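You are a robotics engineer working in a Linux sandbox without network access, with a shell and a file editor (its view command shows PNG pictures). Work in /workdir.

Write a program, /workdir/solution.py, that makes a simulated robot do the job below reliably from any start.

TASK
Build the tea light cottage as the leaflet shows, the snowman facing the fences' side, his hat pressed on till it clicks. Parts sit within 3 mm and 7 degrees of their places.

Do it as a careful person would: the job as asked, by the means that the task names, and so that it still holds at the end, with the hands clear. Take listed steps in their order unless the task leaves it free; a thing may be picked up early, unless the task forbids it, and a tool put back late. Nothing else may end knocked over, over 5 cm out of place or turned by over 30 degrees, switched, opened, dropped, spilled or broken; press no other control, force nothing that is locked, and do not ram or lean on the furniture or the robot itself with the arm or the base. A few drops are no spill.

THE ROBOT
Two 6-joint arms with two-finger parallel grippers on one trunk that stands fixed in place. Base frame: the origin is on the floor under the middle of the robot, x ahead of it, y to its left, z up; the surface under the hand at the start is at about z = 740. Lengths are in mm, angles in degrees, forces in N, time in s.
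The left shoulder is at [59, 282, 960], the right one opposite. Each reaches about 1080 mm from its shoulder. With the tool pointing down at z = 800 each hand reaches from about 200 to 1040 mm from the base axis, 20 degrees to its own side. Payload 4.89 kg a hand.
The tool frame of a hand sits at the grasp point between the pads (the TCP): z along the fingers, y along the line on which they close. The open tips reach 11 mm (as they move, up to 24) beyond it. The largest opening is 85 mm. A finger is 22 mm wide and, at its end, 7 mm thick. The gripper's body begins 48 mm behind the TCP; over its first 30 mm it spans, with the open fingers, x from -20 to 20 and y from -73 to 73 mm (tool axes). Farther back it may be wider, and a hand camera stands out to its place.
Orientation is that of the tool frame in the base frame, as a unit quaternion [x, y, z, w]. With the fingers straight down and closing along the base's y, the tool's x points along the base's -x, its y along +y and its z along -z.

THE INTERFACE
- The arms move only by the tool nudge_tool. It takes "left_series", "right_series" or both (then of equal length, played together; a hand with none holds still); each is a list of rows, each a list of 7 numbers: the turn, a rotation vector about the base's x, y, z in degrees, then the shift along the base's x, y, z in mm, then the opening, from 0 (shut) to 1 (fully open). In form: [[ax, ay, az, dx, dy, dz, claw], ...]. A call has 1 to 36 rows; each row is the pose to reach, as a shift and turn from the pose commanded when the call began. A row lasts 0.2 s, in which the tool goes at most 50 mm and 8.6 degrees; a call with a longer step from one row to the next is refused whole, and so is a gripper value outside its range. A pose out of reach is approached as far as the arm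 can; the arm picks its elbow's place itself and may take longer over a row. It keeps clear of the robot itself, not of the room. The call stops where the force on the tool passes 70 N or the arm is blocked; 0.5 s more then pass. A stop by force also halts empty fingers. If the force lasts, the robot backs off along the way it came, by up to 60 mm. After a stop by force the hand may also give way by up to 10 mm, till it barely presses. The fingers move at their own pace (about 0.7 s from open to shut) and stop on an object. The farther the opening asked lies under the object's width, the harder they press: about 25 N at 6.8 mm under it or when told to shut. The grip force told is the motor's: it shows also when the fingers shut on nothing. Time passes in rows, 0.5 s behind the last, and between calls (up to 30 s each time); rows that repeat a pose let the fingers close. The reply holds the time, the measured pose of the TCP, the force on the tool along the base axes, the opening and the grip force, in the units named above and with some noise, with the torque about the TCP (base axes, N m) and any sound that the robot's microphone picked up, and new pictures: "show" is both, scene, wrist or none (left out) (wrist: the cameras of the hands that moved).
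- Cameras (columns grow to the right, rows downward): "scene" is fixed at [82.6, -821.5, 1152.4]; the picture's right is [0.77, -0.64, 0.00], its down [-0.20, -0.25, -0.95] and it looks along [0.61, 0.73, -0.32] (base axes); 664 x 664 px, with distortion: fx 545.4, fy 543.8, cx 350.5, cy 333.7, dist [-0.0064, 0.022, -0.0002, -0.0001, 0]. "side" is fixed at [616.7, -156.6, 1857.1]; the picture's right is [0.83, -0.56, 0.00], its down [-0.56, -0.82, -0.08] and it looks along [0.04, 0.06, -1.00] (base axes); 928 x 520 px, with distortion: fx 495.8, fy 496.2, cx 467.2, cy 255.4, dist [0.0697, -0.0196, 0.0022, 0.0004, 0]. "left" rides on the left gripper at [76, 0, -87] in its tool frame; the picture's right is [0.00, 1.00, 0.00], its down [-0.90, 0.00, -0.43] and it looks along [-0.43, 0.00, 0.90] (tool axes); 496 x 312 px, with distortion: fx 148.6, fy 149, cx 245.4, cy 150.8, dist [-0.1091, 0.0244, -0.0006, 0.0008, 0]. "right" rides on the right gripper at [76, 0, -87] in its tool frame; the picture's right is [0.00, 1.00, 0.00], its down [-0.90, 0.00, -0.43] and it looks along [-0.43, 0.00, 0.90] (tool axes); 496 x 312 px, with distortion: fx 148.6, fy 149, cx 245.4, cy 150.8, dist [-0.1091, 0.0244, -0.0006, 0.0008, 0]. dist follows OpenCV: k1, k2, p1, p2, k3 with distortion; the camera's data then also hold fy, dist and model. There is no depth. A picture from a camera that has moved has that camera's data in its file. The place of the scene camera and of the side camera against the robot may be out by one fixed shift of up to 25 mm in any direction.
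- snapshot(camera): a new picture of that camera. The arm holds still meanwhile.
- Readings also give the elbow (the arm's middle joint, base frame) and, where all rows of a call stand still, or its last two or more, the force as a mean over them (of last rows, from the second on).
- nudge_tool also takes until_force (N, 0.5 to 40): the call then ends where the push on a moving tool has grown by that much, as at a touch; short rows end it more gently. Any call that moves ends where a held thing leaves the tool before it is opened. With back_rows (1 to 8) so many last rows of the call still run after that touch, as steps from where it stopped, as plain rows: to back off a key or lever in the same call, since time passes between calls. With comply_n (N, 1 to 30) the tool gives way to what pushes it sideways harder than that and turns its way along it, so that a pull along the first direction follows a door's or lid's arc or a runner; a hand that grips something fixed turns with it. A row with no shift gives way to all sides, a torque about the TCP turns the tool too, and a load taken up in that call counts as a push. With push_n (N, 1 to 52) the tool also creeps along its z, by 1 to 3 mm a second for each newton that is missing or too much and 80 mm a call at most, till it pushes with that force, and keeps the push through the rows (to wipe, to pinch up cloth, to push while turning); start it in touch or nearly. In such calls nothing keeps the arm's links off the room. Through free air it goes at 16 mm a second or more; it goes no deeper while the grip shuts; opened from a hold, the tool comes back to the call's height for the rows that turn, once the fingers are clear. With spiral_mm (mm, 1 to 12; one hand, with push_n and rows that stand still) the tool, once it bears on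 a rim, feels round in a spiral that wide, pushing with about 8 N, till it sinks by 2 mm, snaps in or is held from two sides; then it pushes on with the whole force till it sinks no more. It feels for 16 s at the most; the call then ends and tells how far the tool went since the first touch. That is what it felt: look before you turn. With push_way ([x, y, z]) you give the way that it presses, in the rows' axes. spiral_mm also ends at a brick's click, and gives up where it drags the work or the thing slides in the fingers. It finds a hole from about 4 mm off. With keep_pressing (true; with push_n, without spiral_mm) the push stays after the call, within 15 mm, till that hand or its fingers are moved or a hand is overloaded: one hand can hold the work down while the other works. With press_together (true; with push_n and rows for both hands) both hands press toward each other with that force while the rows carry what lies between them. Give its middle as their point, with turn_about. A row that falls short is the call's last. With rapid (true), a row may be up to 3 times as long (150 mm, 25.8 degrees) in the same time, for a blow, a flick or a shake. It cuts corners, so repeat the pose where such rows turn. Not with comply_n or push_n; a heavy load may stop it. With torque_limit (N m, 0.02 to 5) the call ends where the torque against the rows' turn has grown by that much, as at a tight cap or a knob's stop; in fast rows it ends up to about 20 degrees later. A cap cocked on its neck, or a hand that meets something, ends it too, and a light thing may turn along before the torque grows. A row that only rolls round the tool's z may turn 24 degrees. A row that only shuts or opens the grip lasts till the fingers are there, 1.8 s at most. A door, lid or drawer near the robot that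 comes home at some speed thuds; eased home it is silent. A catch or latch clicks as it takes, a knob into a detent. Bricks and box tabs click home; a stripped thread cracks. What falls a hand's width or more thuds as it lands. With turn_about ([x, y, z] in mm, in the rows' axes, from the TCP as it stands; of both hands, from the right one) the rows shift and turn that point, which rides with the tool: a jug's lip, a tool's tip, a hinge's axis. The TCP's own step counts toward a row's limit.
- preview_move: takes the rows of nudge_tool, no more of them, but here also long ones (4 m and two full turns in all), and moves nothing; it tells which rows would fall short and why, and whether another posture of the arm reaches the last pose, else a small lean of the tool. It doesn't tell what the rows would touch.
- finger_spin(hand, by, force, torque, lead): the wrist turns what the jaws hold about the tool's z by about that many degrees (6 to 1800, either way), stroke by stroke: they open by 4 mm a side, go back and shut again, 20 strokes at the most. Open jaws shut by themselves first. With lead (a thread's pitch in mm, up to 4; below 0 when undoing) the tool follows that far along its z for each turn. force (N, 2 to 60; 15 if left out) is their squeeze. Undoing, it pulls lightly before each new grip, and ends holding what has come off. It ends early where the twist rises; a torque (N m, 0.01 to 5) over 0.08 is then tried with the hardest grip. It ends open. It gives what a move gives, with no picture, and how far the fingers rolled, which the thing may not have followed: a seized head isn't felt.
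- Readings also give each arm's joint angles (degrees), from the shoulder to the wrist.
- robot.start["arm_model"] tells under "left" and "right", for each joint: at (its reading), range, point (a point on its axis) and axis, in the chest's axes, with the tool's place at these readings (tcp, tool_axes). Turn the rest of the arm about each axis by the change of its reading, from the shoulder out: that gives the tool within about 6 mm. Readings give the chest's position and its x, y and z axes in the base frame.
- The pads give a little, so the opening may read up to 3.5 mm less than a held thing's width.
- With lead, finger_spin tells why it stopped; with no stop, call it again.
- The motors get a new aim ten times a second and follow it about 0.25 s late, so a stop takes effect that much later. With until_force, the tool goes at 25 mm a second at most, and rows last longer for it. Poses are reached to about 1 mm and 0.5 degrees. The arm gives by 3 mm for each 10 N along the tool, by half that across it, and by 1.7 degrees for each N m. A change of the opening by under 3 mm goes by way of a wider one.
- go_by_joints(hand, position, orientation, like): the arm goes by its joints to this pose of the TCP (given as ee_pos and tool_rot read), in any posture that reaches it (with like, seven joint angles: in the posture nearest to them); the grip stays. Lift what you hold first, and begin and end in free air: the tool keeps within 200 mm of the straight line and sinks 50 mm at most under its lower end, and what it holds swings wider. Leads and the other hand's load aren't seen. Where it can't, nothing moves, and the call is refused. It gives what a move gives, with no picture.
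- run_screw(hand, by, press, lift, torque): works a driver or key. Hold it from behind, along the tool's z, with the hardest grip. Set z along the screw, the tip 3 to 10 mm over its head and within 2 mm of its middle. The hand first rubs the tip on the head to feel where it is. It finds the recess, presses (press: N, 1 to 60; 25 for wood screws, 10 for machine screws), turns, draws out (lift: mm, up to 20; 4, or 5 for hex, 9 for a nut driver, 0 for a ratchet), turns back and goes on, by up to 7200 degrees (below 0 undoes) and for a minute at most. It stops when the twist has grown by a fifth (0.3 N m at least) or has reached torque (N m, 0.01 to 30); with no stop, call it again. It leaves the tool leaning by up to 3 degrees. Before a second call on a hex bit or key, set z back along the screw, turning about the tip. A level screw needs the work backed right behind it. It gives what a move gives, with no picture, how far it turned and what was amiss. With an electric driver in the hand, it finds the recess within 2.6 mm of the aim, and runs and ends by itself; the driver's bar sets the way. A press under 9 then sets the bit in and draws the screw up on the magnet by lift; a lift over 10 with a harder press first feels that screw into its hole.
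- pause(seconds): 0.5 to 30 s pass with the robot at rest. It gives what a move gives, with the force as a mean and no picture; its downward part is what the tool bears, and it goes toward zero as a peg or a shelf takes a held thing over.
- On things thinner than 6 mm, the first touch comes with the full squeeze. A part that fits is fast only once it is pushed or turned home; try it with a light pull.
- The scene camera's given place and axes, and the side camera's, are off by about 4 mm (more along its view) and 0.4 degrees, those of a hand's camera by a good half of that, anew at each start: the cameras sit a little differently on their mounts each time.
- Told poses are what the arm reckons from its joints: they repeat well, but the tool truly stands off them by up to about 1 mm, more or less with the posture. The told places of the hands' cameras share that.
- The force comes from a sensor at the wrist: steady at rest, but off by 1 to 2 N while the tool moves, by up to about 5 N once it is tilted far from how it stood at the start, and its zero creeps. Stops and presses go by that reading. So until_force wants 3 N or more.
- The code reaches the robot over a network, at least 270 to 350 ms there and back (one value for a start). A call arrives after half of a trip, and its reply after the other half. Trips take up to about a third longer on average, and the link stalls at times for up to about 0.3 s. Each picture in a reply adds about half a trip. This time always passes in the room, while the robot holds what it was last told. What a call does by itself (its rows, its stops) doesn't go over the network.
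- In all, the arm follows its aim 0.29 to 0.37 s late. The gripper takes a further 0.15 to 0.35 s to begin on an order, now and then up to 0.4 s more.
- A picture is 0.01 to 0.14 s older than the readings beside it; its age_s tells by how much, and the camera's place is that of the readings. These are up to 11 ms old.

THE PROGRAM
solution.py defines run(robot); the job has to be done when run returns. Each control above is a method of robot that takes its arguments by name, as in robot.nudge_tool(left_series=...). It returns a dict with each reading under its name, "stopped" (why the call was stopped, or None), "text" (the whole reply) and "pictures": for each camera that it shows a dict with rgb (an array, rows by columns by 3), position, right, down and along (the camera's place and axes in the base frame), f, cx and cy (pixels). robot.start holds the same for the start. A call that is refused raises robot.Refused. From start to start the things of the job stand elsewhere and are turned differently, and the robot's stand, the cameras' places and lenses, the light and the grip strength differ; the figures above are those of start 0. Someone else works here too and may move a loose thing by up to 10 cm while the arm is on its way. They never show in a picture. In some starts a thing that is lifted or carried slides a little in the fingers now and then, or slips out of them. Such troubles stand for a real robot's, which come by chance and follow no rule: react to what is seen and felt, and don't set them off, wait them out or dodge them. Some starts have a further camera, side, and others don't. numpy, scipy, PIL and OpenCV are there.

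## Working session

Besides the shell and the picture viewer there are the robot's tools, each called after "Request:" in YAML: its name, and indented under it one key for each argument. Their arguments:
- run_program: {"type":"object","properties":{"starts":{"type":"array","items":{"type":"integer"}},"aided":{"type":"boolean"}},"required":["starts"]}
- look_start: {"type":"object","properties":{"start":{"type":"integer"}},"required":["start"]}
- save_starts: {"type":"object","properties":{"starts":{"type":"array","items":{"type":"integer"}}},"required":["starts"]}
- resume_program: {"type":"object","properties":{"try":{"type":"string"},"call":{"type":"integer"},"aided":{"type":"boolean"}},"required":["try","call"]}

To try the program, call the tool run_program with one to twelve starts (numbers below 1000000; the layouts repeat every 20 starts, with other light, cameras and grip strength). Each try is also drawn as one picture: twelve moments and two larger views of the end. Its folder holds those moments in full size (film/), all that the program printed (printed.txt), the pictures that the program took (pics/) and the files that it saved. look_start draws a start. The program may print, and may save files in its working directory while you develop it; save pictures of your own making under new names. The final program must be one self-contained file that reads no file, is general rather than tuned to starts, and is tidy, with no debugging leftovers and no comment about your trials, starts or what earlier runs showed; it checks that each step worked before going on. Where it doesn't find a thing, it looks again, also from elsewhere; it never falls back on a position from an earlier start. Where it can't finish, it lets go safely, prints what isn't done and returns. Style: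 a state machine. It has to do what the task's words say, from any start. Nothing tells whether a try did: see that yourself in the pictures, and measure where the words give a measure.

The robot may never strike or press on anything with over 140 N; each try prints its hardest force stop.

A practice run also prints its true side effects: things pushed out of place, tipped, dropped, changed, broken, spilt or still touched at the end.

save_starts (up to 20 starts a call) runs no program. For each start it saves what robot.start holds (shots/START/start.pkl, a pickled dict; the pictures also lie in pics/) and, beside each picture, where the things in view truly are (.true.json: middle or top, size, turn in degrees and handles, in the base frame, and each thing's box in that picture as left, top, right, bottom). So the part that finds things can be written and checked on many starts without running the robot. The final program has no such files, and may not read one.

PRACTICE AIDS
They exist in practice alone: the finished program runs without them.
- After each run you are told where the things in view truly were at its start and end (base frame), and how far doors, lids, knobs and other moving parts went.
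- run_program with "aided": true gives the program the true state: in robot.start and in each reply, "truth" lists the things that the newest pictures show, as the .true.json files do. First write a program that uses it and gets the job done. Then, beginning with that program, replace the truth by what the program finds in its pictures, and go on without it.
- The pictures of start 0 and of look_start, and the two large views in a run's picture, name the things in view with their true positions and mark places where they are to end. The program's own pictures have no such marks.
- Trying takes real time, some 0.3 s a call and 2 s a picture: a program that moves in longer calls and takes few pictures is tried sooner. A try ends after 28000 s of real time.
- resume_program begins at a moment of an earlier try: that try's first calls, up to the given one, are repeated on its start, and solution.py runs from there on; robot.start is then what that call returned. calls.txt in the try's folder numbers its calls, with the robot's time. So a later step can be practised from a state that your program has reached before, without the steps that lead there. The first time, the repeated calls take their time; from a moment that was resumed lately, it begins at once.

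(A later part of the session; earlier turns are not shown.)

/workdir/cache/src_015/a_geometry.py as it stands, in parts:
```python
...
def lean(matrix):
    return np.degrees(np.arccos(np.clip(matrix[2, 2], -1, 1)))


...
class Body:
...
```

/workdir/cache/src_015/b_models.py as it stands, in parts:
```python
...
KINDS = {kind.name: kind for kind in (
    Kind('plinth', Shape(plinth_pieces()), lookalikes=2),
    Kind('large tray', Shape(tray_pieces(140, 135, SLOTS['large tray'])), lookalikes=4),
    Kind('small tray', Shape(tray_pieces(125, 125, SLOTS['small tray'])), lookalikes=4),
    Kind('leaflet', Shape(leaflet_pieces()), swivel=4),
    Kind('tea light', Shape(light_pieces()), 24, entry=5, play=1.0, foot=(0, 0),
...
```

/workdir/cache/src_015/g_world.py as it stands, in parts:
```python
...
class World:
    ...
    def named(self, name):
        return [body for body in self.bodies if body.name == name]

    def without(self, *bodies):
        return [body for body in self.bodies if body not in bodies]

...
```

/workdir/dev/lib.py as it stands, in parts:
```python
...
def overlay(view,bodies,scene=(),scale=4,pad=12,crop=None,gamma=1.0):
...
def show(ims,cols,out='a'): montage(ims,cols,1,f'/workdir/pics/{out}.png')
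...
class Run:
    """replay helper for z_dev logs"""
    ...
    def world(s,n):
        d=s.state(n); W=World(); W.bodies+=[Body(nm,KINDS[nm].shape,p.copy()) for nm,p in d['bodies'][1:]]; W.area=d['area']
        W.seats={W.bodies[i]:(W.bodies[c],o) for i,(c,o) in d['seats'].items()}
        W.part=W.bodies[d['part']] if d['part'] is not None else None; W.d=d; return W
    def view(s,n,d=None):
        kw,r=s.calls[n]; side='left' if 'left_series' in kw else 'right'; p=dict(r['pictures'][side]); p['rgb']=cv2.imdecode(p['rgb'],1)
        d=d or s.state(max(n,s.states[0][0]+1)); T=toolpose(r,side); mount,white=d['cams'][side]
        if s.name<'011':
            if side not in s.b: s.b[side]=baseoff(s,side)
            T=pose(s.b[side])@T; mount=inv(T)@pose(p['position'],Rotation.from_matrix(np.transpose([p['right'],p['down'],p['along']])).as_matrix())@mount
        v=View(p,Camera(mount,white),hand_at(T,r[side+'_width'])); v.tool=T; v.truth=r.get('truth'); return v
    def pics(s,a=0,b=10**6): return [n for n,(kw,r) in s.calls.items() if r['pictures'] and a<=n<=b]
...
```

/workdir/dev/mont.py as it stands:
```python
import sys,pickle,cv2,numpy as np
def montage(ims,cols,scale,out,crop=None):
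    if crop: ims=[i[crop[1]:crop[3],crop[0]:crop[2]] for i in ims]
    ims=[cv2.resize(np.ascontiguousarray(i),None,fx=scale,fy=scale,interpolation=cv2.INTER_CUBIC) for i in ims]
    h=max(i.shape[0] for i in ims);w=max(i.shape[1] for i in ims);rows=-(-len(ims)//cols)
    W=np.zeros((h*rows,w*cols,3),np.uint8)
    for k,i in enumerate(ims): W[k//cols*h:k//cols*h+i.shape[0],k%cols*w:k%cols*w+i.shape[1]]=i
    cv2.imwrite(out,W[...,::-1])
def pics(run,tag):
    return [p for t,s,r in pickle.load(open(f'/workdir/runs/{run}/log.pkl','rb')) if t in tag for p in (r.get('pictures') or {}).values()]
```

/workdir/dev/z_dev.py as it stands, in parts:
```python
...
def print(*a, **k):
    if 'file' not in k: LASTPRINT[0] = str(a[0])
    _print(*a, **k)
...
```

Request:
run_program:
  starts: [3,11,14,17,18,19]
  aided: true

```text
start 3: the program ran to its end; ended at 1096 s after 238 calls; force stops 0; side effects: none; picture: runs/015_start3/film.png
truly, at the start (base frame, mm): cottage plinth middle [631.0, 139.0, 752.0], turned -164.0 degrees; battery tea light middle [634.0, -273.0, 773.0], turned 168.0 degrees; grooved corner post middle [650.0, 517.0, 789.0], turned -98.0 degrees; grooved corner post middle [641.0, 456.0, 789.0], turned -98.0 degrees; grooved corner post middle [632.0, 395.0, 789.0], turned -98.0 degrees; grooved corner post middle [624.0, 333.0, 789.0], turned -98.0 degrees; door gable middle [792.0, 342.0, 807.0], turned -98.0 degrees; window gable middle [809.0, 461.0, 807.0], turned -98.0 degrees; cottage side wall middle [717.0, 353.0, 785.0], turned -98.0 degrees; standing fir middle [873.0, -96.0, 796.0], turned -89.0 degrees; picket fence middle [753.0, -99.0, 768.0], turned -89.0 degrees; cottage side wall middle [734.0,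 472.0, 785.0], turned -98.0 degrees; standing fir middle [813.0, -98.0, 796.0], turned -89.0 degrees; picket fence middle [698.0, -101.0, 768.0], turned -89.0 degrees; gingham roof middle [816.0, -235.0, 800.0], turned -89.0 degrees; red chimney middle [581.0, -144.0, 754.0], turned -177.0 degrees
truly, at the end (base frame, mm): cottage plinth middle [631.0, 139.0, 752.0], turned -164.0 degrees; battery tea light middle [637.0, 118.0, 777.0], turned 161.0 degrees; grooved corner post middle [692.0, 92.0, 792.0], turned 105.0 degrees; grooved corner post middle [605.0, 67.0, 792.0], turned 13.0 degrees; grooved corner post middle [583.0, 144.0, 792.0], turned -76.0 degrees; grooved corner post middle [670.0, 169.0, 792.0], turned -164.0 degrees; door gable middle [628.0, 156.0, 821.0], turned -164.0 degrees; window gable middle [648.0, 79.0, 821.0], turned 16.0 degrees; cottage side wall middle [681.0, 131.0, 799.0], turned -74.0 degrees; standing fir middle [873.0, -96.0, 796.0], turned -89.0 degrees; picket fence middle [753.0, -99.0, 768.0], turned -89.0 degrees; cottage side wall middle [595.0, 106.0, 799.0], turned -74.0 degrees; standing fir middle [813.0, -98.0, 796.0], turned -89.0 degrees; picket fence middle [698.0, -101.0, 768.0], turned -89.0 degrees; gingham roof middle [816.0, -235.0, 800.0], turned -89.0 degrees; red chimney middle [581.0, -144.0, 754.0], turned -177.0 degrees
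Step 11: the hat lies otherwise than it seemed.
Step 11: there is no way to grip the hat.
Step 11: the hat lies otherwise than it seemed.
Step 11: there is no way to grip the hat.
Step 11: the hat lies otherwise than it seemed.
Step 11: there is no way to grip the hat.
Step 11: the hat lies otherwise than it seemed.
Step 11: there is no way to grip the hat.
Step 11: the hat lies otherwise than it seemed.
Step 11: there is no way to grip the hat.
Step 11: the hat lies otherwise than it seemed.
Step 11: there is no way to grip the hat.
Not done: hat, roof, chimney, fir, fir, fence, fence.

start 11: the program ran to its end; ended at 1171 s after 343 calls; force stops 0; side effects: none; picture: runs/015_start11/film.png
truly, at the start (base frame, mm): cottage plinth middle [561.0, -48.0, 752.0], turned 22.0 degrees; battery tea light middle [423.0, -480.0, 757.0], turned 166.0 degrees; grooved corner post middle [530.0, 374.0, 789.0], turned -97.0 degrees; grooved corner post middle [523.0, 312.0, 789.0], turned -97.0 degrees; grooved corner post middle [516.0, 250.0, 789.0], turned -97.0 degrees; grooved corner post middle [509.0, 189.0, 789.0], turned -97.0 degrees; door gable middle [676.0, 203.0, 807.0], turned -97.0 degrees; window gable middle [690.0, 322.0, 807.0], turned -97.0 degrees; cottage side wall middle [602.0, 211.0, 785.0], turned -97.0 degrees; standing fir middle [726.0, -250.0, 796.0], turned -90.0 degrees; picket fence middle [606.0, -250.0, 768.0], turned -90.0 degrees; cottage side wall middle [616.0, 330.0, 785.0], turned -97.0 degrees; standing fir middle [666.0, -250.0, 796.0], turned -90.0 degrees; picket fence middle [551.0, -250.0, 768.0], turned -90.0 degrees; gingham roof middle [639.0, -458.0, 791.0], turned 93.0 degrees; red chimney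 middle [715.0, -303.0, 770.0], turned 74.0 degrees
truly, at the end (base frame, mm): cottage plinth middle [561.0, -48.0, 752.0], turned 22.0 degrees; battery tea light middle [553.0, -27.0, 777.0], turned 171.0 degrees; grooved corner post middle [526.0, -81.0, 792.0], turned 22.0 degrees; grooved corner post middle [610.0, -47.0, 792.0], turned 112.0 degrees; grooved corner post middle [580.0, 27.0, 792.0], turned -159.0 degrees; grooved corner post middle [496.0, -7.0, 792.0], turned -68.0 degrees; door gable middle [567.0, -64.0, 821.0], turned -157.0 degrees; window gable middle [537.0, 10.0, 821.0], turned -158.0 degrees; cottage side wall middle [595.0, -10.0, 799.0], turned -68.0 degrees; standing fir middle [637.0, 31.0, 799.0], turned -158.0 degrees; picket fence middle [669.0, -79.0, 772.0], turned -158.0 degrees; cottage side wall middle [511.0, -44.0, 799.0], turned -68.0 degrees; standing fir middle [451.0, -43.0, 799.0], turned -158.0 degrees; picket fence middle [505.0, -145.0, 772.0], turned -158.0 degrees; gingham roof middle [553.0, -28.0, 869.0], turned 22.0 degrees; red chimney middle [553.0, -27.0, 915.0], turned 112.0 degrees
Step 9: the side wall has slipped.
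The cottage is built.

start 14: the program ran to its end; ended at 1346 s after 372 calls; force stops 0; side effects: none; picture: runs/015_start14/film.png
truly, at the start (base frame, mm): cottage plinth middle [611.0, -26.0, 752.0], turned -87.0 degrees; battery tea light middle [779.0, -371.0, 757.0], turned -103.0 degrees; grooved corner post middle [468.0, 349.0, 789.0], turned -70.0 degrees; grooved corner post middle [490.0, 291.0, 789.0], turned -70.0 degrees; grooved corner post middle [511.0, 233.0, 789.0], turned -70.0 degrees; grooved corner post middle [533.0, 175.0, 789.0], turned -70.0 degrees; door gable middle [676.0, 263.0, 807.0], turned -70.0 degrees; window gable middle [634.0, 376.0, 807.0], turned -70.0 degrees; cottage side wall middle [606.0, 237.0, 785.0], turned -70.0 degrees; standing fir middle [726.0, -250.0, 796.0], turned -90.0 degrees; picket fence middle [606.0, -250.0, 768.0], turned -90.0 degrees; cottage side wall middle [564.0, 349.0, 785.0], turned -70.0 degrees; standing fir middle [666.0, -250.0, 796.0], turned -90.0 degrees; picket fence middle [551.0, -250.0, 768.0], turned -90.0 degrees; gingham roof middle [647.0, -480.0, 798.0], turned -38.0 degrees; red chimney middle [406.0, -115.0, 754.0], turned -1.0 degrees
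truly, at the end (base frame, mm): cottage plinth middle [611.0, -26.0, 752.0], turned -87.0 degrees; battery tea light middle [633.0, -24.0, 777.0], turned -109.0 degrees; grooved corner post middle [590.0, 18.0, 792.0], turned -85.0 degrees; grooved corner post middle [596.0, -72.0, 792.0], turned 1.0 degrees; grooved corner post middle [676.0, -67.0, 792.0], turned 93.0 degrees; grooved corner post middle [670.0, 23.0, 792.0], turned -177.0 degrees; door gable middle [593.0, -27.0, 821.0], turned -86.0 degrees; window gable middle [673.0, -21.0, 821.0], turned -87.0 degrees; cottage side wall middle [635.0, -70.0, 799.0], turned 4.0 degrees; standing fir middle [662.0, -123.0, 799.0], turned 94.0 degrees; picket fence middle [546.0, -118.0, 772.0], turned -86.0 degrees; cottage side wall middle [631.0, 21.0, 799.0], turned 4.0 degrees; standing fir middle [650.0, 76.0, 799.0], turned -86.0 degrees; picket fence middle [536.0, 58.0, 772.0], turned -86.0 degrees; gingham roof middle [632.0, -24.0, 869.0], turned -86.0 degrees; red chimney middle [633.0, -24.0, 915.0], turned 4.0 degrees
Step 1: the tea light lies otherwise than it seemed.
Step 3: the plinth is not where it was.
The cottage is built.

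start 17: the program ran to its end; ended at 1219 s after 330 calls; force stops 0; side effects: none; picture: runs/015_start17/film.png
truly, at the start (base frame, mm): cottage plinth middle [613.0, 14.0, 752.0], turned -87.0 degrees; battery tea light middle [505.0, -438.0, 764.0], turned 115.0 degrees; grooved corner post middle [507.0, 404.0, 789.0], turned -88.0 degrees; grooved corner post middle [509.0, 342.0, 789.0], turned -88.0 degrees; grooved corner post middle [511.0, 280.0, 789.0], turned -88.0 degrees; grooved corner post middle [513.0, 218.0, 789.0], turned -88.0 degrees; door gable middle [677.0, 257.0, 807.0], turned -88.0 degrees; window gable middle [673.0, 377.0, 807.0], turned -88.0 degrees; cottage side wall middle [602.0, 254.0, 785.0], turned -88.0 degrees; standing fir middle [726.0, -200.0, 796.0], turned -90.0 degrees; picket fence middle [606.0, -200.0, 768.0], turned -90.0 degrees; cottage side wall middle [598.0, 374.0, 785.0], turned -88.0 degrees; standing fir middle [666.0, -200.0, 796.0], turned -90.0 degrees; picket fence middle [551.0, -200.0, 768.0], turned -90.0 degrees; gingham roof middle [631.0, -442.0, 796.0], turned 174.0 degrees; red chimney middle [536.0, -321.0, 770.0], turned -125.0 degrees
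truly, at the end (base frame, mm): cottage plinth middle [613.0, 14.0, 752.0], turned -87.0 degrees; battery tea light middle [635.0, 15.0, 777.0], turned 115.0 degrees; grooved corner post middle [592.0, 57.0, 792.0], turned -87.0 degrees; grooved corner post middle [597.0, -33.0, 792.0], turned 2.0 degrees; grooved corner post middle [677.0, -27.0, 792.0], turned 94.0 degrees; grooved corner post middle [672.0, 62.0, 792.0], turned -177.0 degrees; door gable middle [595.0, 13.0, 821.0], turned -86.0 degrees; window gable middle [674.0, 18.0, 821.0], turned -86.0 degrees; cottage side wall middle [637.0, -30.0, 799.0], turned -176.0 degrees; standing fir middle [663.0, -84.0, 799.0], turned -86.0 degrees; picket fence middle [548.0, -78.0, 772.0], turned -86.0 degrees; cottage side wall middle [632.0, 60.0, 799.0], turned 4.0 degrees; standing fir middle [652.0, 116.0, 799.0], turned 94.0 degrees; picket fence middle [538.0, 97.0, 772.0], turned -86.0 degrees; gingham roof middle [634.0, 15.0, 869.0], turned 93.0 degrees; red chimney middle [634.0, 15.0, 915.0], turned -86.0 degrees
Step 1: the tea light is not where it was.
The cottage is built.

start 18: the program ran to its end; ended at 1333 s after 366 calls; force stops 0; side effects: none; picture: runs/015_start18/film.png
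truly, at the start (base frame, mm): cottage plinth middle [653.0, -39.0, 752.0], turned -84.0 degrees; battery tea light middle [443.0, -373.0, 757.0], turned 161.0 degrees; grooved corner post middle [497.0, 378.0, 789.0], turned -95.0 degrees; grooved corner post middle [493.0, 316.0, 789.0], turned -95.0 degrees; grooved corner post middle [488.0, 255.0, 789.0], turned -95.0 degrees; grooved corner post middle [483.0, 193.0, 789.0], turned -95.0 degrees; door gable middle [650.0, 213.0, 807.0], turned -95.0 degrees; window gable middle [659.0, 332.0, 807.0], turned -95.0 degrees; cottage side wall middle [575.0, 219.0, 785.0], turned -95.0 degrees; standing fir middle [725.0, -258.0, 796.0], turned -90.0 degrees; picket fence middle [605.0, -257.0, 768.0], turned -90.0 degrees; cottage side wall middle [585.0, 338.0, 785.0], turned -95.0 degrees; standing fir middle [665.0, -257.0, 796.0], turned -90.0 degrees; picket fence middle [550.0, -257.0, 768.0], turned -90.0 degrees; gingham roof middle [721.0, -461.0, 794.0], turned 40.0 degrees; red chimney middle [796.0, -282.0, 754.0], turned 114.0 degrees
truly, at the end (base frame, mm): cottage plinth middle [653.0, -39.0, 752.0], turned -84.0 degrees; battery tea light middle [674.0, -37.0, 777.0], turned 167.0 degrees; grooved corner post middle [630.0, 4.0, 792.0], turned -83.0 degrees; grooved corner post middle [640.0, -86.0, 792.0], turned 6.0 degrees; grooved corner post middle [719.0, -77.0, 792.0], turned 97.0 degrees; grooved corner post middle [710.0, 13.0, 792.0], turned -175.0 degrees; door gable middle [635.0, -41.0, 821.0], turned -84.0 degrees; window gable middle [714.0, -32.0, 821.0], turned -84.0 degrees; cottage side wall middle [680.0, -82.0, 799.0], turned -174.0 degrees; standing fir middle [709.0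, -133.0, 799.0], turned -84.0 degrees; picket fence middle [593.0, -134.0, 772.0], turned -83.0 degrees; cottage side wall middle [669.0, 9.0, 799.0], turned 6.0 degrees; standing fir middle [686.0, 66.0, 799.0], turned -84.0 degrees; picket fence middle [573.0, 41.0, 772.0], turned -84.0 degrees; gingham roof middle [675.0, -37.0, 869.0], turned 96.0 degrees; red chimney middle [675.0, -37.0, 915.0], turned 96.0 degrees
Step 12: the roof is not in its place.
Step 16: the fence lies otherwise than it seemed.
The cottage is built.

start 19: the program ran to its end; ended at 1181 s after 302 calls; force stops 0; side effects: none; picture: runs/015_start19/film.png
truly, at the start (base frame, mm): cottage plinth middle [567.0, 10.0, 752.0], turned 98.0 degrees; battery tea light middle [584.0, -236.0, 757.0], turned -154.0 degrees; grooved corner post middle [644.0, 411.0, 789.0], turned -95.0 degrees; grooved corner post middle [639.0, 349.0, 789.0], turned -95.0 degrees; grooved corner post middle [634.0, 287.0, 789.0], turned -95.0 degrees; grooved corner post middle [629.0, 225.0, 789.0], turned -95.0 degrees; door gable middle [796.0, 245.0, 807.0], turned -95.0 degrees; window gable middle [805.0, 365.0, 807.0], turned -95.0 degrees; cottage side wall middle [721.0, 251.0, 785.0], turned -95.0 degrees; standing fir middle [876.0, -200.0, 796.0], turned -90.0 degrees; picket fence middle [756.0, -200.0, 768.0], turned -90.0 degrees; cottage side wall middle [731.0, 371.0, 785.0], turned -95.0 degrees; standing fir middle [816.0, -200.0, 796.0], turned -90.0 degrees; picket fence middle [701.0, -200.0, 768.0], turned -90.0 degrees; gingham roof middle [774.0, -450.0, 795.0], turned 5.0 degrees; red chimney middle [953.0, -256.0, 751.0], turned 88.0 degrees
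truly, at the end (base frame, mm): cottage plinth middle [567.0, 10.0, 752.0], turned 98.0 degrees; battery tea light middle [546.0, 7.0, 777.0], turned -150.0 degrees; grooved corner post middle [578.0, 57.0, 792.0], turned -171.0 degrees; grooved corner post middle [592.0, -32.0, 792.0], turned 98.0 degrees; grooved corner post middle [499.0, 45.0, 792.0], turned -83.0 degrees; grooved corner post middle [512.0, -44.0, 792.0], turned 8.0 degrees; door gable middle [585.0, 13.0, 821.0], turned -82.0 degrees; window gable middle [506.0, 1.0, 821.0], turned -82.0 degrees; cottage side wall middle [539.0, 51.0, 799.0], turned -171.0 degrees; standing fir middle [876.0, -200.0, 796.0], turned -90.0 degrees; picket fence middle [756.0, -200.0, 768.0], turned -90.0 degrees; cottage side wall middle [552.0, -38.0, 799.0], turned -171.0 degrees; standing fir middle [816.0, -200.0, 796.0], turned -90.0 degrees; picket fence middle [701.0, -200.0, 768.0], turned -90.0 degrees; gingham roof middle [545.0, 7.0, 869.0], turned -82.0 degrees; red chimney middle [983.0, -258.0, 754.0], turned 88.0 degrees
Step 13: there is no way to grip the chimney.
Step 13: the chimney has slipped.
Step 13: the chimney lies otherwise than it seemed.
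Step 13: there is no way to grip the chimney.
Step 13: there is no way to grip the chimney.
Step 13: there is no way to grip the chimney.
Step 13: there is no way to grip the chimney.
Step 13: there is no way to grip the chimney.
Step 13: there is no way to grip the chimney.
Step 13: there is no way to grip the chimney.
Step 13: there is no way to grip the chimney.
Step 13: there is no way to grip the chimney.
Not done: chimney, fir, fir, fence, fence.
```

```bash
cd /workdir; python3 dev/brief.py 015_start3 015_start19 015_start18 | cut -c1-260
```

```text
##### 015_start3

c21  0 tea light right 1.9  w38 st0.80 L[-0.2 0 -0.1] L[-0.2 0.1 0.3] (-0.2,0.2,1.3|3) (-0.1,0.3,1.2|6) P d1.5 a1.1 sh0.70
c40  1 post left 1.3  w20 L[-0.2 0.2 0.2] L[-0.1 0.2 0.2] (-0.3,-0.1,-1.1|6) P d0.4 a0.9 sh0.66
c57  2 post left 1.2  w20 L[-0.2 0.1 0.1] L[-0.1 0.2 0.2] (-0.1,0.2,-1|6) P d0.6 a0.7 sh0.70
c72  3 post left 1.4  w20 L[-0.1 0.1 0.1] L[-0.1 0.1 0.2] (-0.3,-0.1,-1|6) P d0.5 a0.2 sh0.56
c88  4 post left 1.6  w20 L[-0.2 0.3 -0.5] L[-0.1 0.3 -0.1] (0.2,0.2,-0.5|6) P d0.6 a0.5 sh0.59
c104  5 window gable left 1.6  w6 L[-0.2 0.1 -0.3] L[-0.2 0.1 -0.3] (0.3,-0.2,1.3|6) P d1.1 a0.4 sh0.92
c121  6 door gable left 1.5  w6 L[-0.2 0.1 -0.4] L[-0.1 0.1 -0.5] (-0.2,0.3,1.8|6) P d1.4 a0.5 sh0.93
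c137  7 side wall left 1.5  w6 L[-0.1 0.1 -0.8] L[0 0.1 -0.5] (0.3,0.7,0.8|6) P d1.3 a1.0 sh0.91
c153  8 side wall left 1.4  w6 L[0 0.1 2.8] L[0 0.1 2.9] (0.6,0.1,0.8|6) P d1.1 a1.2 sh0.90
c170  9 snowman right 3.1  s15 w32 st0.63 L[-0.1 0.1 0.1] L[-0.1 0.1 0.2] (-0.1,-0.2,-0.2|6) P d0.5 a2.0 sh0.68
c192  10 hat right 4.4
    c196 recover->CHOOSE 0s Step 11: the hat lies otherwise than it seemed.
    c196 recover->CHOOSE 0s Step 11: there is no way to grip the hat.
    c200 search->CHOOSE 1s
c200  10 hat right 3.1
    c204 recover->CHOOSE 0s Step 11: the hat lies otherwise than it seemed.
    c204 recover->CHOOSE 0s Step 11: there is no way to grip the hat.
    c208 search->CHOOSE 1s
c208  10 hat right 2.9
    c212 recover->CHOOSE 0s Step 11: the hat lies otherwise than it seemed.
    c212 recover->CHOOSE 0s Step 11: there is no way to grip the hat.
    c216 search->CHOOSE 1s
c216  10 hat right 3.2
    c220 recover->CHOOSE 0s Step 11: the hat lies otherwise than it seemed.
    c220 recover->CHOOSE 0s Step 11: there is no way to grip the hat.
    c224 search->CHOOSE 1s
c224  10 hat right 3.0
    c228 recover->CHOOSE 0s Step 11: the hat lies otherwise than it seemed.
    c228 recover->CHOOSE 0s Step 11: there is no way to grip the hat.
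    c232 search->CHOOSE 2s
c232  10 hat right 3.0
    c236 recover->CHOOSE 0s Step 11: the hat lies otherwise than it seemed.
    c236 recover->FINISH 0s Step 11: there is no way to grip the hat. real 2301s cpu 1015s
##### 015_start19

c21  0 tea light right 1.8  w38 st0.61 L[0 0.2 0] L[-0.1 0.2 0.2] (0.2,0.4,1.4|3) (0.1,0.5,1.4|6) P d0.9 a0.2 sh0.68
c40  1 post left 1.6  w20 L[-0.2 0.3 -0.9] L[-0.1 0.3 -0.7] (0.3,-0.1,-0.4|6) P d0.8 a0.2 sh0.54
c58  2 post left 1.4  w20 L[-0.2 0.2 0.1] L[-0.2 0.2 0] (0.3,0,-1.2|6) P d0.6 a0.6 sh0.61
c73  3 post left 1.2  w20 L[-0.2 0.1 0.2] L[-0.2 0.2 0.2] (-0.3,-0.2,-0.8|6) P d1.1 a0.4 sh0.71
c88  4 post left 1.4  w20 L[-0.2 0.2 0.3] L[-0.2 0.1 0.2] (0.7,-0.2,9.3|3) (0.4,0,-0.6|6) P d0.6 a0.8 sh0.55
c105  5 window gable left 1.5  w6 L[0.1 0.1 0] L[0.1 0.1 0.1] (-0.1,0.2,72.4|3) L[0.4 0.1 -0.2] L[0.1 0 -0.1] (0.6,0.1,1.2|6) P d1.4 a0.1 sh0.92
c127  6 door gable left 1.5  w6 L[0 0.1 -0.3] L[0.1 0.1 -0.3] (0.2,1,1|6) P d1.2 a0.2 sh0.94
c143  7 side wall left 1.5  w6 L[-0.1 0.1 -0.2] L[0 0.1 -0.3] (0.1,-0.1,0.3|6) P d0.8 a0.8 sh0.83
c160  8 side wall left 1.5  w6 L[-0.1 0.1 -0.2] L[0 0.1 -0.4] (0.3,0.4,1.1|6) P d0.6 a0.7 sh0.88
c176  9 snowman right 2.6  s15 w32 st0.30 L[-0.2 0.1 0.5] L[-0.4 0.1 0.9] (-0.3,-0.4,8.9|3) (-0.1,0.1,8.5|5) (0,0.1,-1.4|6) P d0.9 a2.8 sh0.65
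c200  10 hat left 1.9  w18 st0.83 L[-0.1 0.1 0.2] L[-0.1 0.1 0.1] <snap> (0.2,-0.3,-0.4|6) P d0.9 a1.0 sh0.79
c221  11 roof right 1.8  l10 s10 w14 st0.71 L[-0.1 0.3 0.6] L[-0.1 0.3 0.2] (-0.2,-0.6,1.3|6) P d0.7 a0.2 sh0.94
    c243 recover->CHOOSE 0s Step 13: there is no way to grip the chimney.
    c247 search->CHOOSE 2s
c247  12 chimney right 2.8 final False  l85 s5 w24 st0.94
    c261 recover->SEARCH 0s Step 13: the chimney has slipped.
    c264 search->CHOOSE 2s
c264  12 chimney right 7.3
    c268 recover->CHOOSE 0s Step 13: the chimney lies otherwise than it seemed.
    c268 recover->CHOOSE 0s Step 13: there is no way to grip the chimney.
    c272 search->CHOOSE 2s
    c272 recover->CHOOSE 0s Step 13: there is no way to grip the chimney.
    c276 search->CHOOSE 2s
    c276 recover->CHOOSE 0s Step 13: there is no way to grip the chimney.
    c280 search->CHOOSE 2s
    c280 recover->CHOOSE 0s Step 13: there is no way to grip the chimney.
    c284 search->CHOOSE 1s
    c284 recover->CHOOSE 0s Step 13: there is no way to grip the chimney.
    c288 search->CHOOSE 2s
    c288 recover->CHOOSE 0s Step 13: there is no way to grip the chimney.
    c292 search->CHOOSE 2s
    c292 recover->CHOOSE 0s Step 13: there is no way to grip the chimney.
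    c296 search->CHOOSE 2s
    c296 recover->CHOOSE 0s Step 13: there is no way to grip the chimney.
    c300 search->CHOOSE 2s
    c300 recover->FINISH 0s Step 13: there is no way to grip the chimney. real 1597s cpu 169s
##### 015_start18

c21  0 tea light right 1.8  w38 st0.65 L[0 0.1 0.1] L[0 0.1 0.1] (0.6,0.1,1|3) (0.6,0.2,1|6) P d1.1 a0.8 sh0.72
c40  1 post left 1.2  w20 L[-0.2 0.1 -0.4] L[-0.2 0 -0.4] (0.3,-0.1,-1|6) P d0.4 a0.8 sh0.69
c57  2 post left 1.4  w20 L[-0.2 0.1 -0.1] L[-0.2 0 -0.2] (0.1,0.1,-1.5|6) P d0.9 a0.5 sh0.62
c73  3 post left 1.5  w20 L[-0.2 0.1 -0.2] L[-0.2 0.1 -0.1] (0.3,-0.9,9.1|3) (-0.1,-0.6,-0.7|6) P d0.7 a0.5 sh0.56
c90  4 post left 1.5  w20 L[-0.2 0.1 0.2] L[-0.2 0.1 0.2] (-0.2,0.1,9|3) (0,-0.1,-0.8|6) P d0.7 a0.3 sh0.60
c106  5 window gable left 1.4  w6 L[-0.2 0 -0.3] L[-0.1 0 -0.3] (0.6,0.7,1.1|6) P d0.8 a0.4 sh0.92
c122  6 door gable left 1.4  w6 L[0 0 -0.2] L[0.1 0 0] (0.3,0.5,-0.3|6) P d1.0 a0.5 sh0.91
c138  7 side wall left 1.4  w6 L[-0.1 0.1 0.9] L[-0.1 0 0.5] (1,0.1,-0.2|6) P d0.6 a1.0 sh0.80
c154  8 side wall left 1.6  w6 L[-0.1 0.1 -0.3] L[-0.1 0 -0.4] (-0.3,0.1,0.4|6) P d0.7 a0.9 sh0.83
c170  9 snowman right 2.6  s15 w32 st0.63 L[0 0.2 0.2] L[-0.1 0.2 0.1] (-0.1,-0.3,8.9|3) (0.1,-0.6,-0.3|6) P d0.6 a1.5 sh0.74
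c194  10 hat right 1.7  w18 st0.82 L[-0.1 0.1 -0.2] L[-0.1 0.1 -0.2] <snap> (0,-0.1,0.1|6) P d0.6 a0.6 sh0.72
c212  11 roof right 1.9  w14 st0.60 L[-0.1 0.2 1.8] L[0.2 0.1 1.6] (-0.2,0.7,11.8|3) L[1 0.2 1.8] L[0.1 0 3.5] (-0.1,0.5,4.1|6) (-0.5,0.4,-0.8|13) P d4.6 a0.4 False sh0.60 P d4.3 a0.3 False sh0.60
    c243 recover->CHOOSE 0s Step 12: the roof is not in its place.
c243  11 roof left 1.5  w14 L[-0.1 0.1 0.1] L[-0.2 0.1 -0.1] (-0.1,0.2,0.6|6) P d1.1 a0.1 sh0.93
c265  12 chimney right 1.7  w24 st0.80 L[-0.1 0.1 -0.5] L[-0.1 0.1 -0.6] (0.1,0.3,2.1|6) (0.9,0.2,1.9|13) P d0.8 a0.3 sh0.81
c288  13 fir right 1.6  w8.0 L[-0.1 0.2 -0.1] L[-0.1 0.4 0] (0,-0.2,-1.5|6) P d0.5 a0.5 sh0.76
c304  14 fir right 1.6  w8.0 L[-0.1 0.4 0.1] L[-0.1 0.4 0.1] (-0.3,-0.1,-0.9|6) P d0.1 a0.3 sh0.84
c320  15 fence right 1.8
    c322 recover->CHOOSE 0s Step 16: the fence lies otherwise than it seemed.
c322  15 fence left 10.9 final False  w6 st0.37 L[0.1 0.1 -0.7] L[0.1 0.1 -0.5] (0.1,0.1,8.2|3) (-0.1,0.2,-1|6) P d0.8 a0.9 sh0.76
c343  16 fence right 2.8  w6 L[-0.1 0.3 -0.3] L[-0.1 0.4 -0.3] (0,-0.3,-0.6|6) P d0.9 a1.6 sh0.80 real 1821s cpu 195s
```

```bash
cd /workdir && python3 dev/brief.py 015_start11 015_start14 015_start17 | cut -c1-260
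```

```text
##### 015_start11

c21  0 tea light right 1.6  w38 st0.57 L[-0.1 0.1 0] L[0 0.1 -0.2] (0.2,0.1,1.4|3) (0.2,0.1,1.4|6) P d1.0 a1.1 sh0.73
c40  1 post left 1.5  w20 L[-0.1 0.2 0.8] L[-0.1 0.2 0.8] (0.5,-0.7,9|3) (0.4,-0.6,-0.4|6) P d0.6 a0.2 sh0.57
c58  2 post left 1.6  w20 L[-0.2 0.2 -0.5] L[-0.1 0.2 -0.4] (-0.1,0.1,-0.6|6) P d1.0 a0.5 sh0.57
c75  3 post left 1.3  w20 L[-0.2 0.1 0] L[0 0.1 0] (-0.6,0.4,-0.7|6) P d0.7 a0.7 sh0.76
c90  4 post left 1.2  w20 L[-0.2 0.2 1.1] L[-0.1 0.1 1.2] (-0.2,0.1,-0.6|6) P d0.5 a0.2 sh0.68
c105  5 window gable left 1.4  w6 L[-0.2 0.1 -0.6] L[0 0.1 -0.7] (-1.2,0.4,1.5|6) P d1.0 a0.7 sh0.93
c121  6 door gable left 1.5  w6 L[-0.1 0 -0.5] L[-0.1 0 -0.5] (0,0,73|3) (-0.1,0.2,72.9|5) L[-0.2 0 -0.6] L[0 0 -0.1] (-0.4,0.7,1.3|6) P d1.3 a0.8 sh0.94
c143  7 side wall left 1.3  w6 L[-0.2 0.1 0] L[-0.1 0.1 0] (0,0.8,0.7|6) P d0.9 a0.3 sh0.90
c160  8 side wall left 1.3  w6
    c169 recover->SEARCH 0s Step 9: the side wall has slipped.
    c172 search->CHOOSE 2s
c172  8 side wall left 1.5  w6 st0.90 L[-0.1 0.1 0.4] L[-0.1 0.1 0.2] (-0.5,0.5,0.7|6) P d1.1 a0.3 sh0.92
c192  9 snowman right 2.5  s15 w32 st0.37 L[-0.3 0.1 0.4] L[-0.2 0.1 0.3] (0.3,-0.3,9|3) (0,-0.2,8.7|5) (0.3,-0.1,-0.8|6) P d1.0 a1.2 sh0.54
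c217  10 hat right 1.7  w18 st0.81 L[0 0 -0.1] L[-0.1 0 -0.1] <snap> (0,0,-0.1|6) P d0.8 a0.6 sh0.80
c236  11 roof right 1.6  w14 st0.66 L[-0.2 0.1 7.2] L[-0.1 0.1 7.4] (0.3,-0.4,2.2|6) (1.4,-0.1,1.4|13) P d1.2 a0.3 sh0.92
c258  12 chimney right 1.4  w24 st0.86 L[-0.1 0.1 1.7] L[0 0.1 1.5] (-0.1,0.4,2.5|6) (-0.2,0.7,2.4|13) P d1.0 a0.6 sh0.83
c277  13 fir right 1.3  w8.0 L[0 0.1 0.1] L[0 0.1 0] (0,0.4,8.8|3) (0.4,0.3,-1.1|6) P d0.7 a0.3 sh0.78
c293  14 fir right 2.3  s15 w8.0 L[-0.1 0.1 0.2] L[-0.1 0 0.2] (0.2,-0.3,-1|6) P d0.6 a0.1 sh0.73
c308  15 fence right 1.7  w6 L[0 0.1 -0.2] L[0 0.1 -0.1] (0.3,0.3,-1|6) P d0.8 a0.7 sh0.83
c323  16 fence right 2.9  w6 L[0 0.1 0.6] L[0 0.1 0.1] (-0.1,0.4,-0.8|6) P d0.8 a0.6 sh0.79 real 1635s cpu 142s
##### 015_start14

c21  0 tea light right 2.1
    c27 recover->CHOOSE 0s Step 1: the tea light lies otherwise than it seemed.
c27  0 tea light right 2.4  w38 L[0 0.1 -1] L[-0.1 0.2 -0.5] (0.1,0.2,1.6|3) (0.3,0.3,1.6|6) P d1.4 a0.4 sh0.68
c46  1 post left 1.2  l1 s1 w20 L[0 0 0.5] L[-0.1 0 0.6] (0,0.4,-0.2|6) P d1.6 a1.8 sh0.36
c63  2 post left 1.3  w20 L[0 0 0]
    c73 recover->CARRY 0s Step 3: the plinth is not where it was. L[-0.1 0 -0.1] L[-0.1 0 -0.2] (-0.4,0.7,11|3) (-0.3,0.7,11|5) (-0.2,0.5,10.9|8) (0.1,-0.7,0.1|6) P d0.6 a0.4 sh0.52
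c84  3 post left 1.5  w20 L[-0.2 -0.1 -0.8] L[-0.2 -0.1 -0.5] (-0.1,-0.3,10.2|3) (0,-0.3,10.1|5) (0.3,0,0.2|6) P d0.4 a1.6 sh0.44
c102  4 post left 1.6  w20 L[-0.1 0.1 0.3] L[-0.1 0 0.4] (-0.7,0.5,10.2|3) (-0.7,0.6,10.2|5) (-0.7,0.6,10.2|8) (-1.1,0.9,10.2|6) (-0.7,0.7,10.2|13) L[-0.1 0 0.5] (0.4,0.7,9.1|3) (0.5,0.7,-0.8|6) P d0.9 a2.1 sh0.42
c128  5 window gable left 1.4  l1 s1 w6 L[-0.3 0 -0.8] L[-0.3 -0.1 -0.6] (0.5,0.2,2.1|6) (0.6,0.4,1.7|13) P d0.9 a0.4 sh0.92
c146  6 door gable left 1.4  w6 L[-0.2 0 -1.9] L[0 -0.1 7.5] (0.4,0.8,64.6|6) (0.3,0.6,-7.7|13) P d0.7 a0.3 sh0.91
c163  7 side wall left 1.3  w6 L[-0.1 -0.1 0.4] L[-0.1 -0.1 -0.4] (0.1,0.1,75.4|3) L[0 -0.1 -0.5] (0,-0.1,1.5|6) P d0.5 a0.3 sh0.81
c183  8 side wall left 1.5  w6 L[-0.1 0 -0.9] L[0 -0.1 -0.8] (-0.5,0.2,72.8|3) (-0.6,0.1,72.8|5) L[-0.6 -0.1 -0.8] L[0.1 0 0.1] (0,0.8,75.5|3) L[0.1 0 0] (-0.1,0,72.5|3) L[0.2 0 -0.1] L[-0.1 0 0] (0,0.2,72.7|3) (0.4,0.4,72.7|5) L[0.2 0 0] L[0 0 0.2] (-0.3,-0.9
c220  9 snowman right 2.7  s15 w32 st0.57 L[-0.1 0.2 -0.1] L[-0.1 0.1 -0.1] (0.4,0.1,-0.3|6) P d0.6 a2.7 sh0.70
c241  10 hat right 2.2  w18 st0.74 L[-0.1 0 0] L[-0.1 0.1 0.1] <snap> (-0.2,0.1,0.1|6) P d1.0 a1.0 sh0.79
c261  11 roof right 1.6  l10 s10 w14 st0.74 L[0 0.1 0.9] L[-0.1 0.1 0.9] (0.2,-0.4,0.9|6) P d0.8 a0.6 sh0.93
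c281  12 chimney right 1.2  w24 st0.82 L[0 0.1 -1.3] L[0 0.1 -1.4] (-0.4,0,13.4|3) (-0.7,-0.1,2.6|6) (-1.2,-0.3,2.5|13) P d0.4 a1.0 sh0.83
c301  13 fir right 1.7  w8.0 L[-0.1 0.1 -0.4] L[-0.1 0.1 -0.5] (-0.3,-0.2,-1|6) P d0.3 a0.5 sh0.78
c318  14 fir right 1.6  w8.0 L[-0.1 0.1 0.1] L[-0.1 0.1 0] (-0.1,0.3,8.9|3) (-0.3,0.2,-0.6|6) P d0.5 a0.4 sh0.83
c335  15 fence right 1.8  w6 L[0 0.2 -0.4] L[0 0.2 -0.4] (0.5,0,-0.8|6) P d0.6 a1.0 sh0.74
c350  16 fence right 2.7  w6 L[-0.1 0.1 -0.6] L[-0.1 0.1 -0.6] (0.3,-0.2,8.7|3) (0,-0.3,-0.6|6) P d0.6 a1.2 sh0.72 real 1936s cpu 184s
##### 015_start17

c21  0 tea light right 3.1
    c27 recover->CHOOSE 0s Step 1: the tea light is not where it was.
    c31 search->CHOOSE 2s
c31  0 tea light right 2.1  w38 L[-0.1 0.1 -1] L[-0.1 0.1 -0.8] (0.2,0.2,1.9|3) (0.2,0.3,1.9|6) P d1.3 a1.1 sh0.72
c51  1 post left 1.2  w20 L[-0.2 0.2 -0.1] L[-0.1 0.1 0] (0.6,-0.6,-1|6) P d0.4 a0.5 sh0.50
c68  2 post left 1.3  w20 L[0 0.1 1.2] L[-0.1 0.1 1.3] (0.1,-0.4,-0.9|6) P d0.8 a0.3 sh0.65
c84  3 post left 1.5  w20 L[0 0.2 1.9] L[0 0.2 1.8] (0.1,-0.5,0.3|6) P d1.2 a0.8 sh0.56
c100  4 post left 1.5  w20 L[-0.2 0.1 2.7] L[-0.1 0.2 2.9] (0.2,-1.6,8.1|3) (-0.2,-0.4,-1.5|6) P d0.6 a0.8 sh0.58
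c116  5 window gable left 1.4  w6 L[-0.2 0 -0.1] L[0 0 -0.3] (-0.8,0.3,1.2|6) P d1.1 a1.1 sh0.93
c132  6 door gable left 1.4  w6 L[-0.1 0.1 -1] L[0 0.1 -1.1] (-0.3,-0.1,1.2|6) P d1.0 a0.7 sh0.92
c148  7 side wall left 1.4  w6 L[-0.1 0.1 -0.4] L[-0.1 0.1 -0.4] (-0.2,-0.2,0.8|6) P d0.9 a0.8 sh0.89
c164  8 side wall left 1.5  w6 L[-0.1 0.1 -0.3] L[-0.1 0.1 -0.3] (0,0.4,0.5|6) P d0.9 a1.0 sh0.85
c180  9 snowman right 2.7  s15 w32 st0.62 L[-0.1 0.2 -0.1] L[-0.1 0.1 -0.1] (-0.3,0.2,-0.3|6) P d0.5 a1.2 sh0.73
c203  10 hat right 1.8  w18 st0.82 L[0 0.1 0.3] L[0 0 0.3] <snap> (0.1,0.2,0.3|6) P d0.7 a0.9 sh0.77
c221  11 roof right 1.7  l11 s11 w14 st0.66 L[0.4 0.1 5.5] L[0.5 0.1 5.5] (0.5,-1.1,1|6) P d0.8 a0.5 sh0.92
c242  12 chimney right 1.3  w24 st0.86 L[-0.1 0.2 -1.4] L[0 0.1 -1.3] (0.7,0,2.8|6) (1.1,0.2,2.7|13) P d1.0 a0.4 sh0.80
c262  13 fir right 1.7  w8.0 L[0.1 0.1 2.8] L[0.1 0.2 3.1] (-0.1,-0.2,-1.3|6) P d0.5 a0.4 sh0.75
c278  14 fir right 1.6  w8.0 L[-0.1 0.1 -0.1] L[-0.1 0.1 -0.1] (0,0.3,-0.9|6) P d0.6 a0.4 sh0.81
c294  15 fence right 1.8  w6 L[0 0.2 0.5] L[0.1 0.2 0] (-0.4,0.2,-0.9|6) P d0.9 a1.0 sh0.74
c309  16 fence right 2.7  w6 L[0 0.1 -0.1] L[0 0.1 -0.3] (0.1,-0.4,-0.7|6) P d1.0 a1.1 sh0.75 real 1696s cpu 167s
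```

```bash
cd /workdir && sed -n '/^c192 choose/,/^c204/p' runs/015_start3/dev.txt | cut -c1-150 | head -30; grep -A8 "survey->" runs/015_start3/dev.txt | cut -c1-120; cd dev; python3 - <<'E'
from lib import *
R=Run('015_start3'); W=R.world(197); print([(b.name,b.middle,lean(b.pose)) for b in W.bodies if b.name in('hat',)],W.area)
W=R.world(193); W2=R.world(197); 
d=[x for x in R.states if x[0]==196][0][2]; hat=[Body(n,KINDS[n].shape,p) for n,p in d['bodies'] if n=='hat']; print(hat[0].middle,lean(hat[0].pose))
ns=R.pics(193,200); print(ns)
show([overlay(R.view(n),hat,W.without(*W.named('hat')),scale=1.3,crop=(60,0,436,230)) for n in ns],2)
E
```

```text
c192 choose->LOOK 1s === 10 hat right cost 4.4 final True
    settle hat sh0.44 [ 923.2 -277.9  739.8] -1 l0
    settle hat sh0.73 [ 914.7 -278.8  754.2] -147 l107
    settle hat sh0.40 [ 925.6 -278.3  739.9] -5 l0
    settle hat sh0.40 [ 925.5 -278.4  739.9] 90 l0
    settle hat sh0.28 [ 920.5 -277.3  758.5] -117 l180
c196 recover->CHOOSE 0s Step 11: the hat lies otherwise than it seemed.
c196 recover->CHOOSE 0s Step 11: there is no way to grip the hat.
c196 choose->SEARCH 0s 
    best hat sh0.57 g54 [ 924.2 -278.5  738. ] l7 1s
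c200 search->CHOOSE 1s 
c200 choose->LOOK 1s === 10 hat right cost 3.1 final True
    settle hat sh0.45 [ 924.1 -277.8  740.5] 139 l7
    settle hat sh0.73 [ 915.1 -278.6  754.2] -148 l107
    settle hat sh0.46 [ 924.  -277.4  740.5] 64 l8
    settle hat sh0.47 [ 923.9 -277.4  740.6] 154 l8
    settle hat sh0.31 [ 920.6 -278.4  758.5] -116 l180
c204 recover->CHOOSE 0s Step 11: the hat lies otherwise than it seemed.
c21 survey->CHOOSE 50s    large tray [ 759.4 -185.1  756.5] 1 l0 
   small tray [715.9 413.4 756.1] -98 l0 
   plinth [631.5 138.9 760. ] -164 l0 [err [ 0.5 -0.1  0.5] yaw -0 tilt 0/0]
   roof [ 816.3 -235.5  813.5] 92 l0 [err [ 0.3 -0.5 -0.7] yaw 1 tilt 0/0]
   leaflet [923.2 116.8 740. ] -2 l0 
   chimney [ 580.9 -144.7  740.1] -87 l0 [err [-0.1 -0.7  0.6] yaw 0 tilt 0/0]
   hat [ 923.8 -281.8  743.4] -3 l26 
   tea light [ 634.5 -274.2  756. ] -47 l0 [err [ 0.5 -1.2  0. ] yaw -5 tilt 0/0]
   snowman [ 771.3 -423.9  740. ] 1 l0 
[] [[ 335.   -505.  ]
 [1118.24  730.  ]]
[ 923.82 -278.2   751.47] 106.57020073800963
[194, 195, 196, 198, 199, 200]
```

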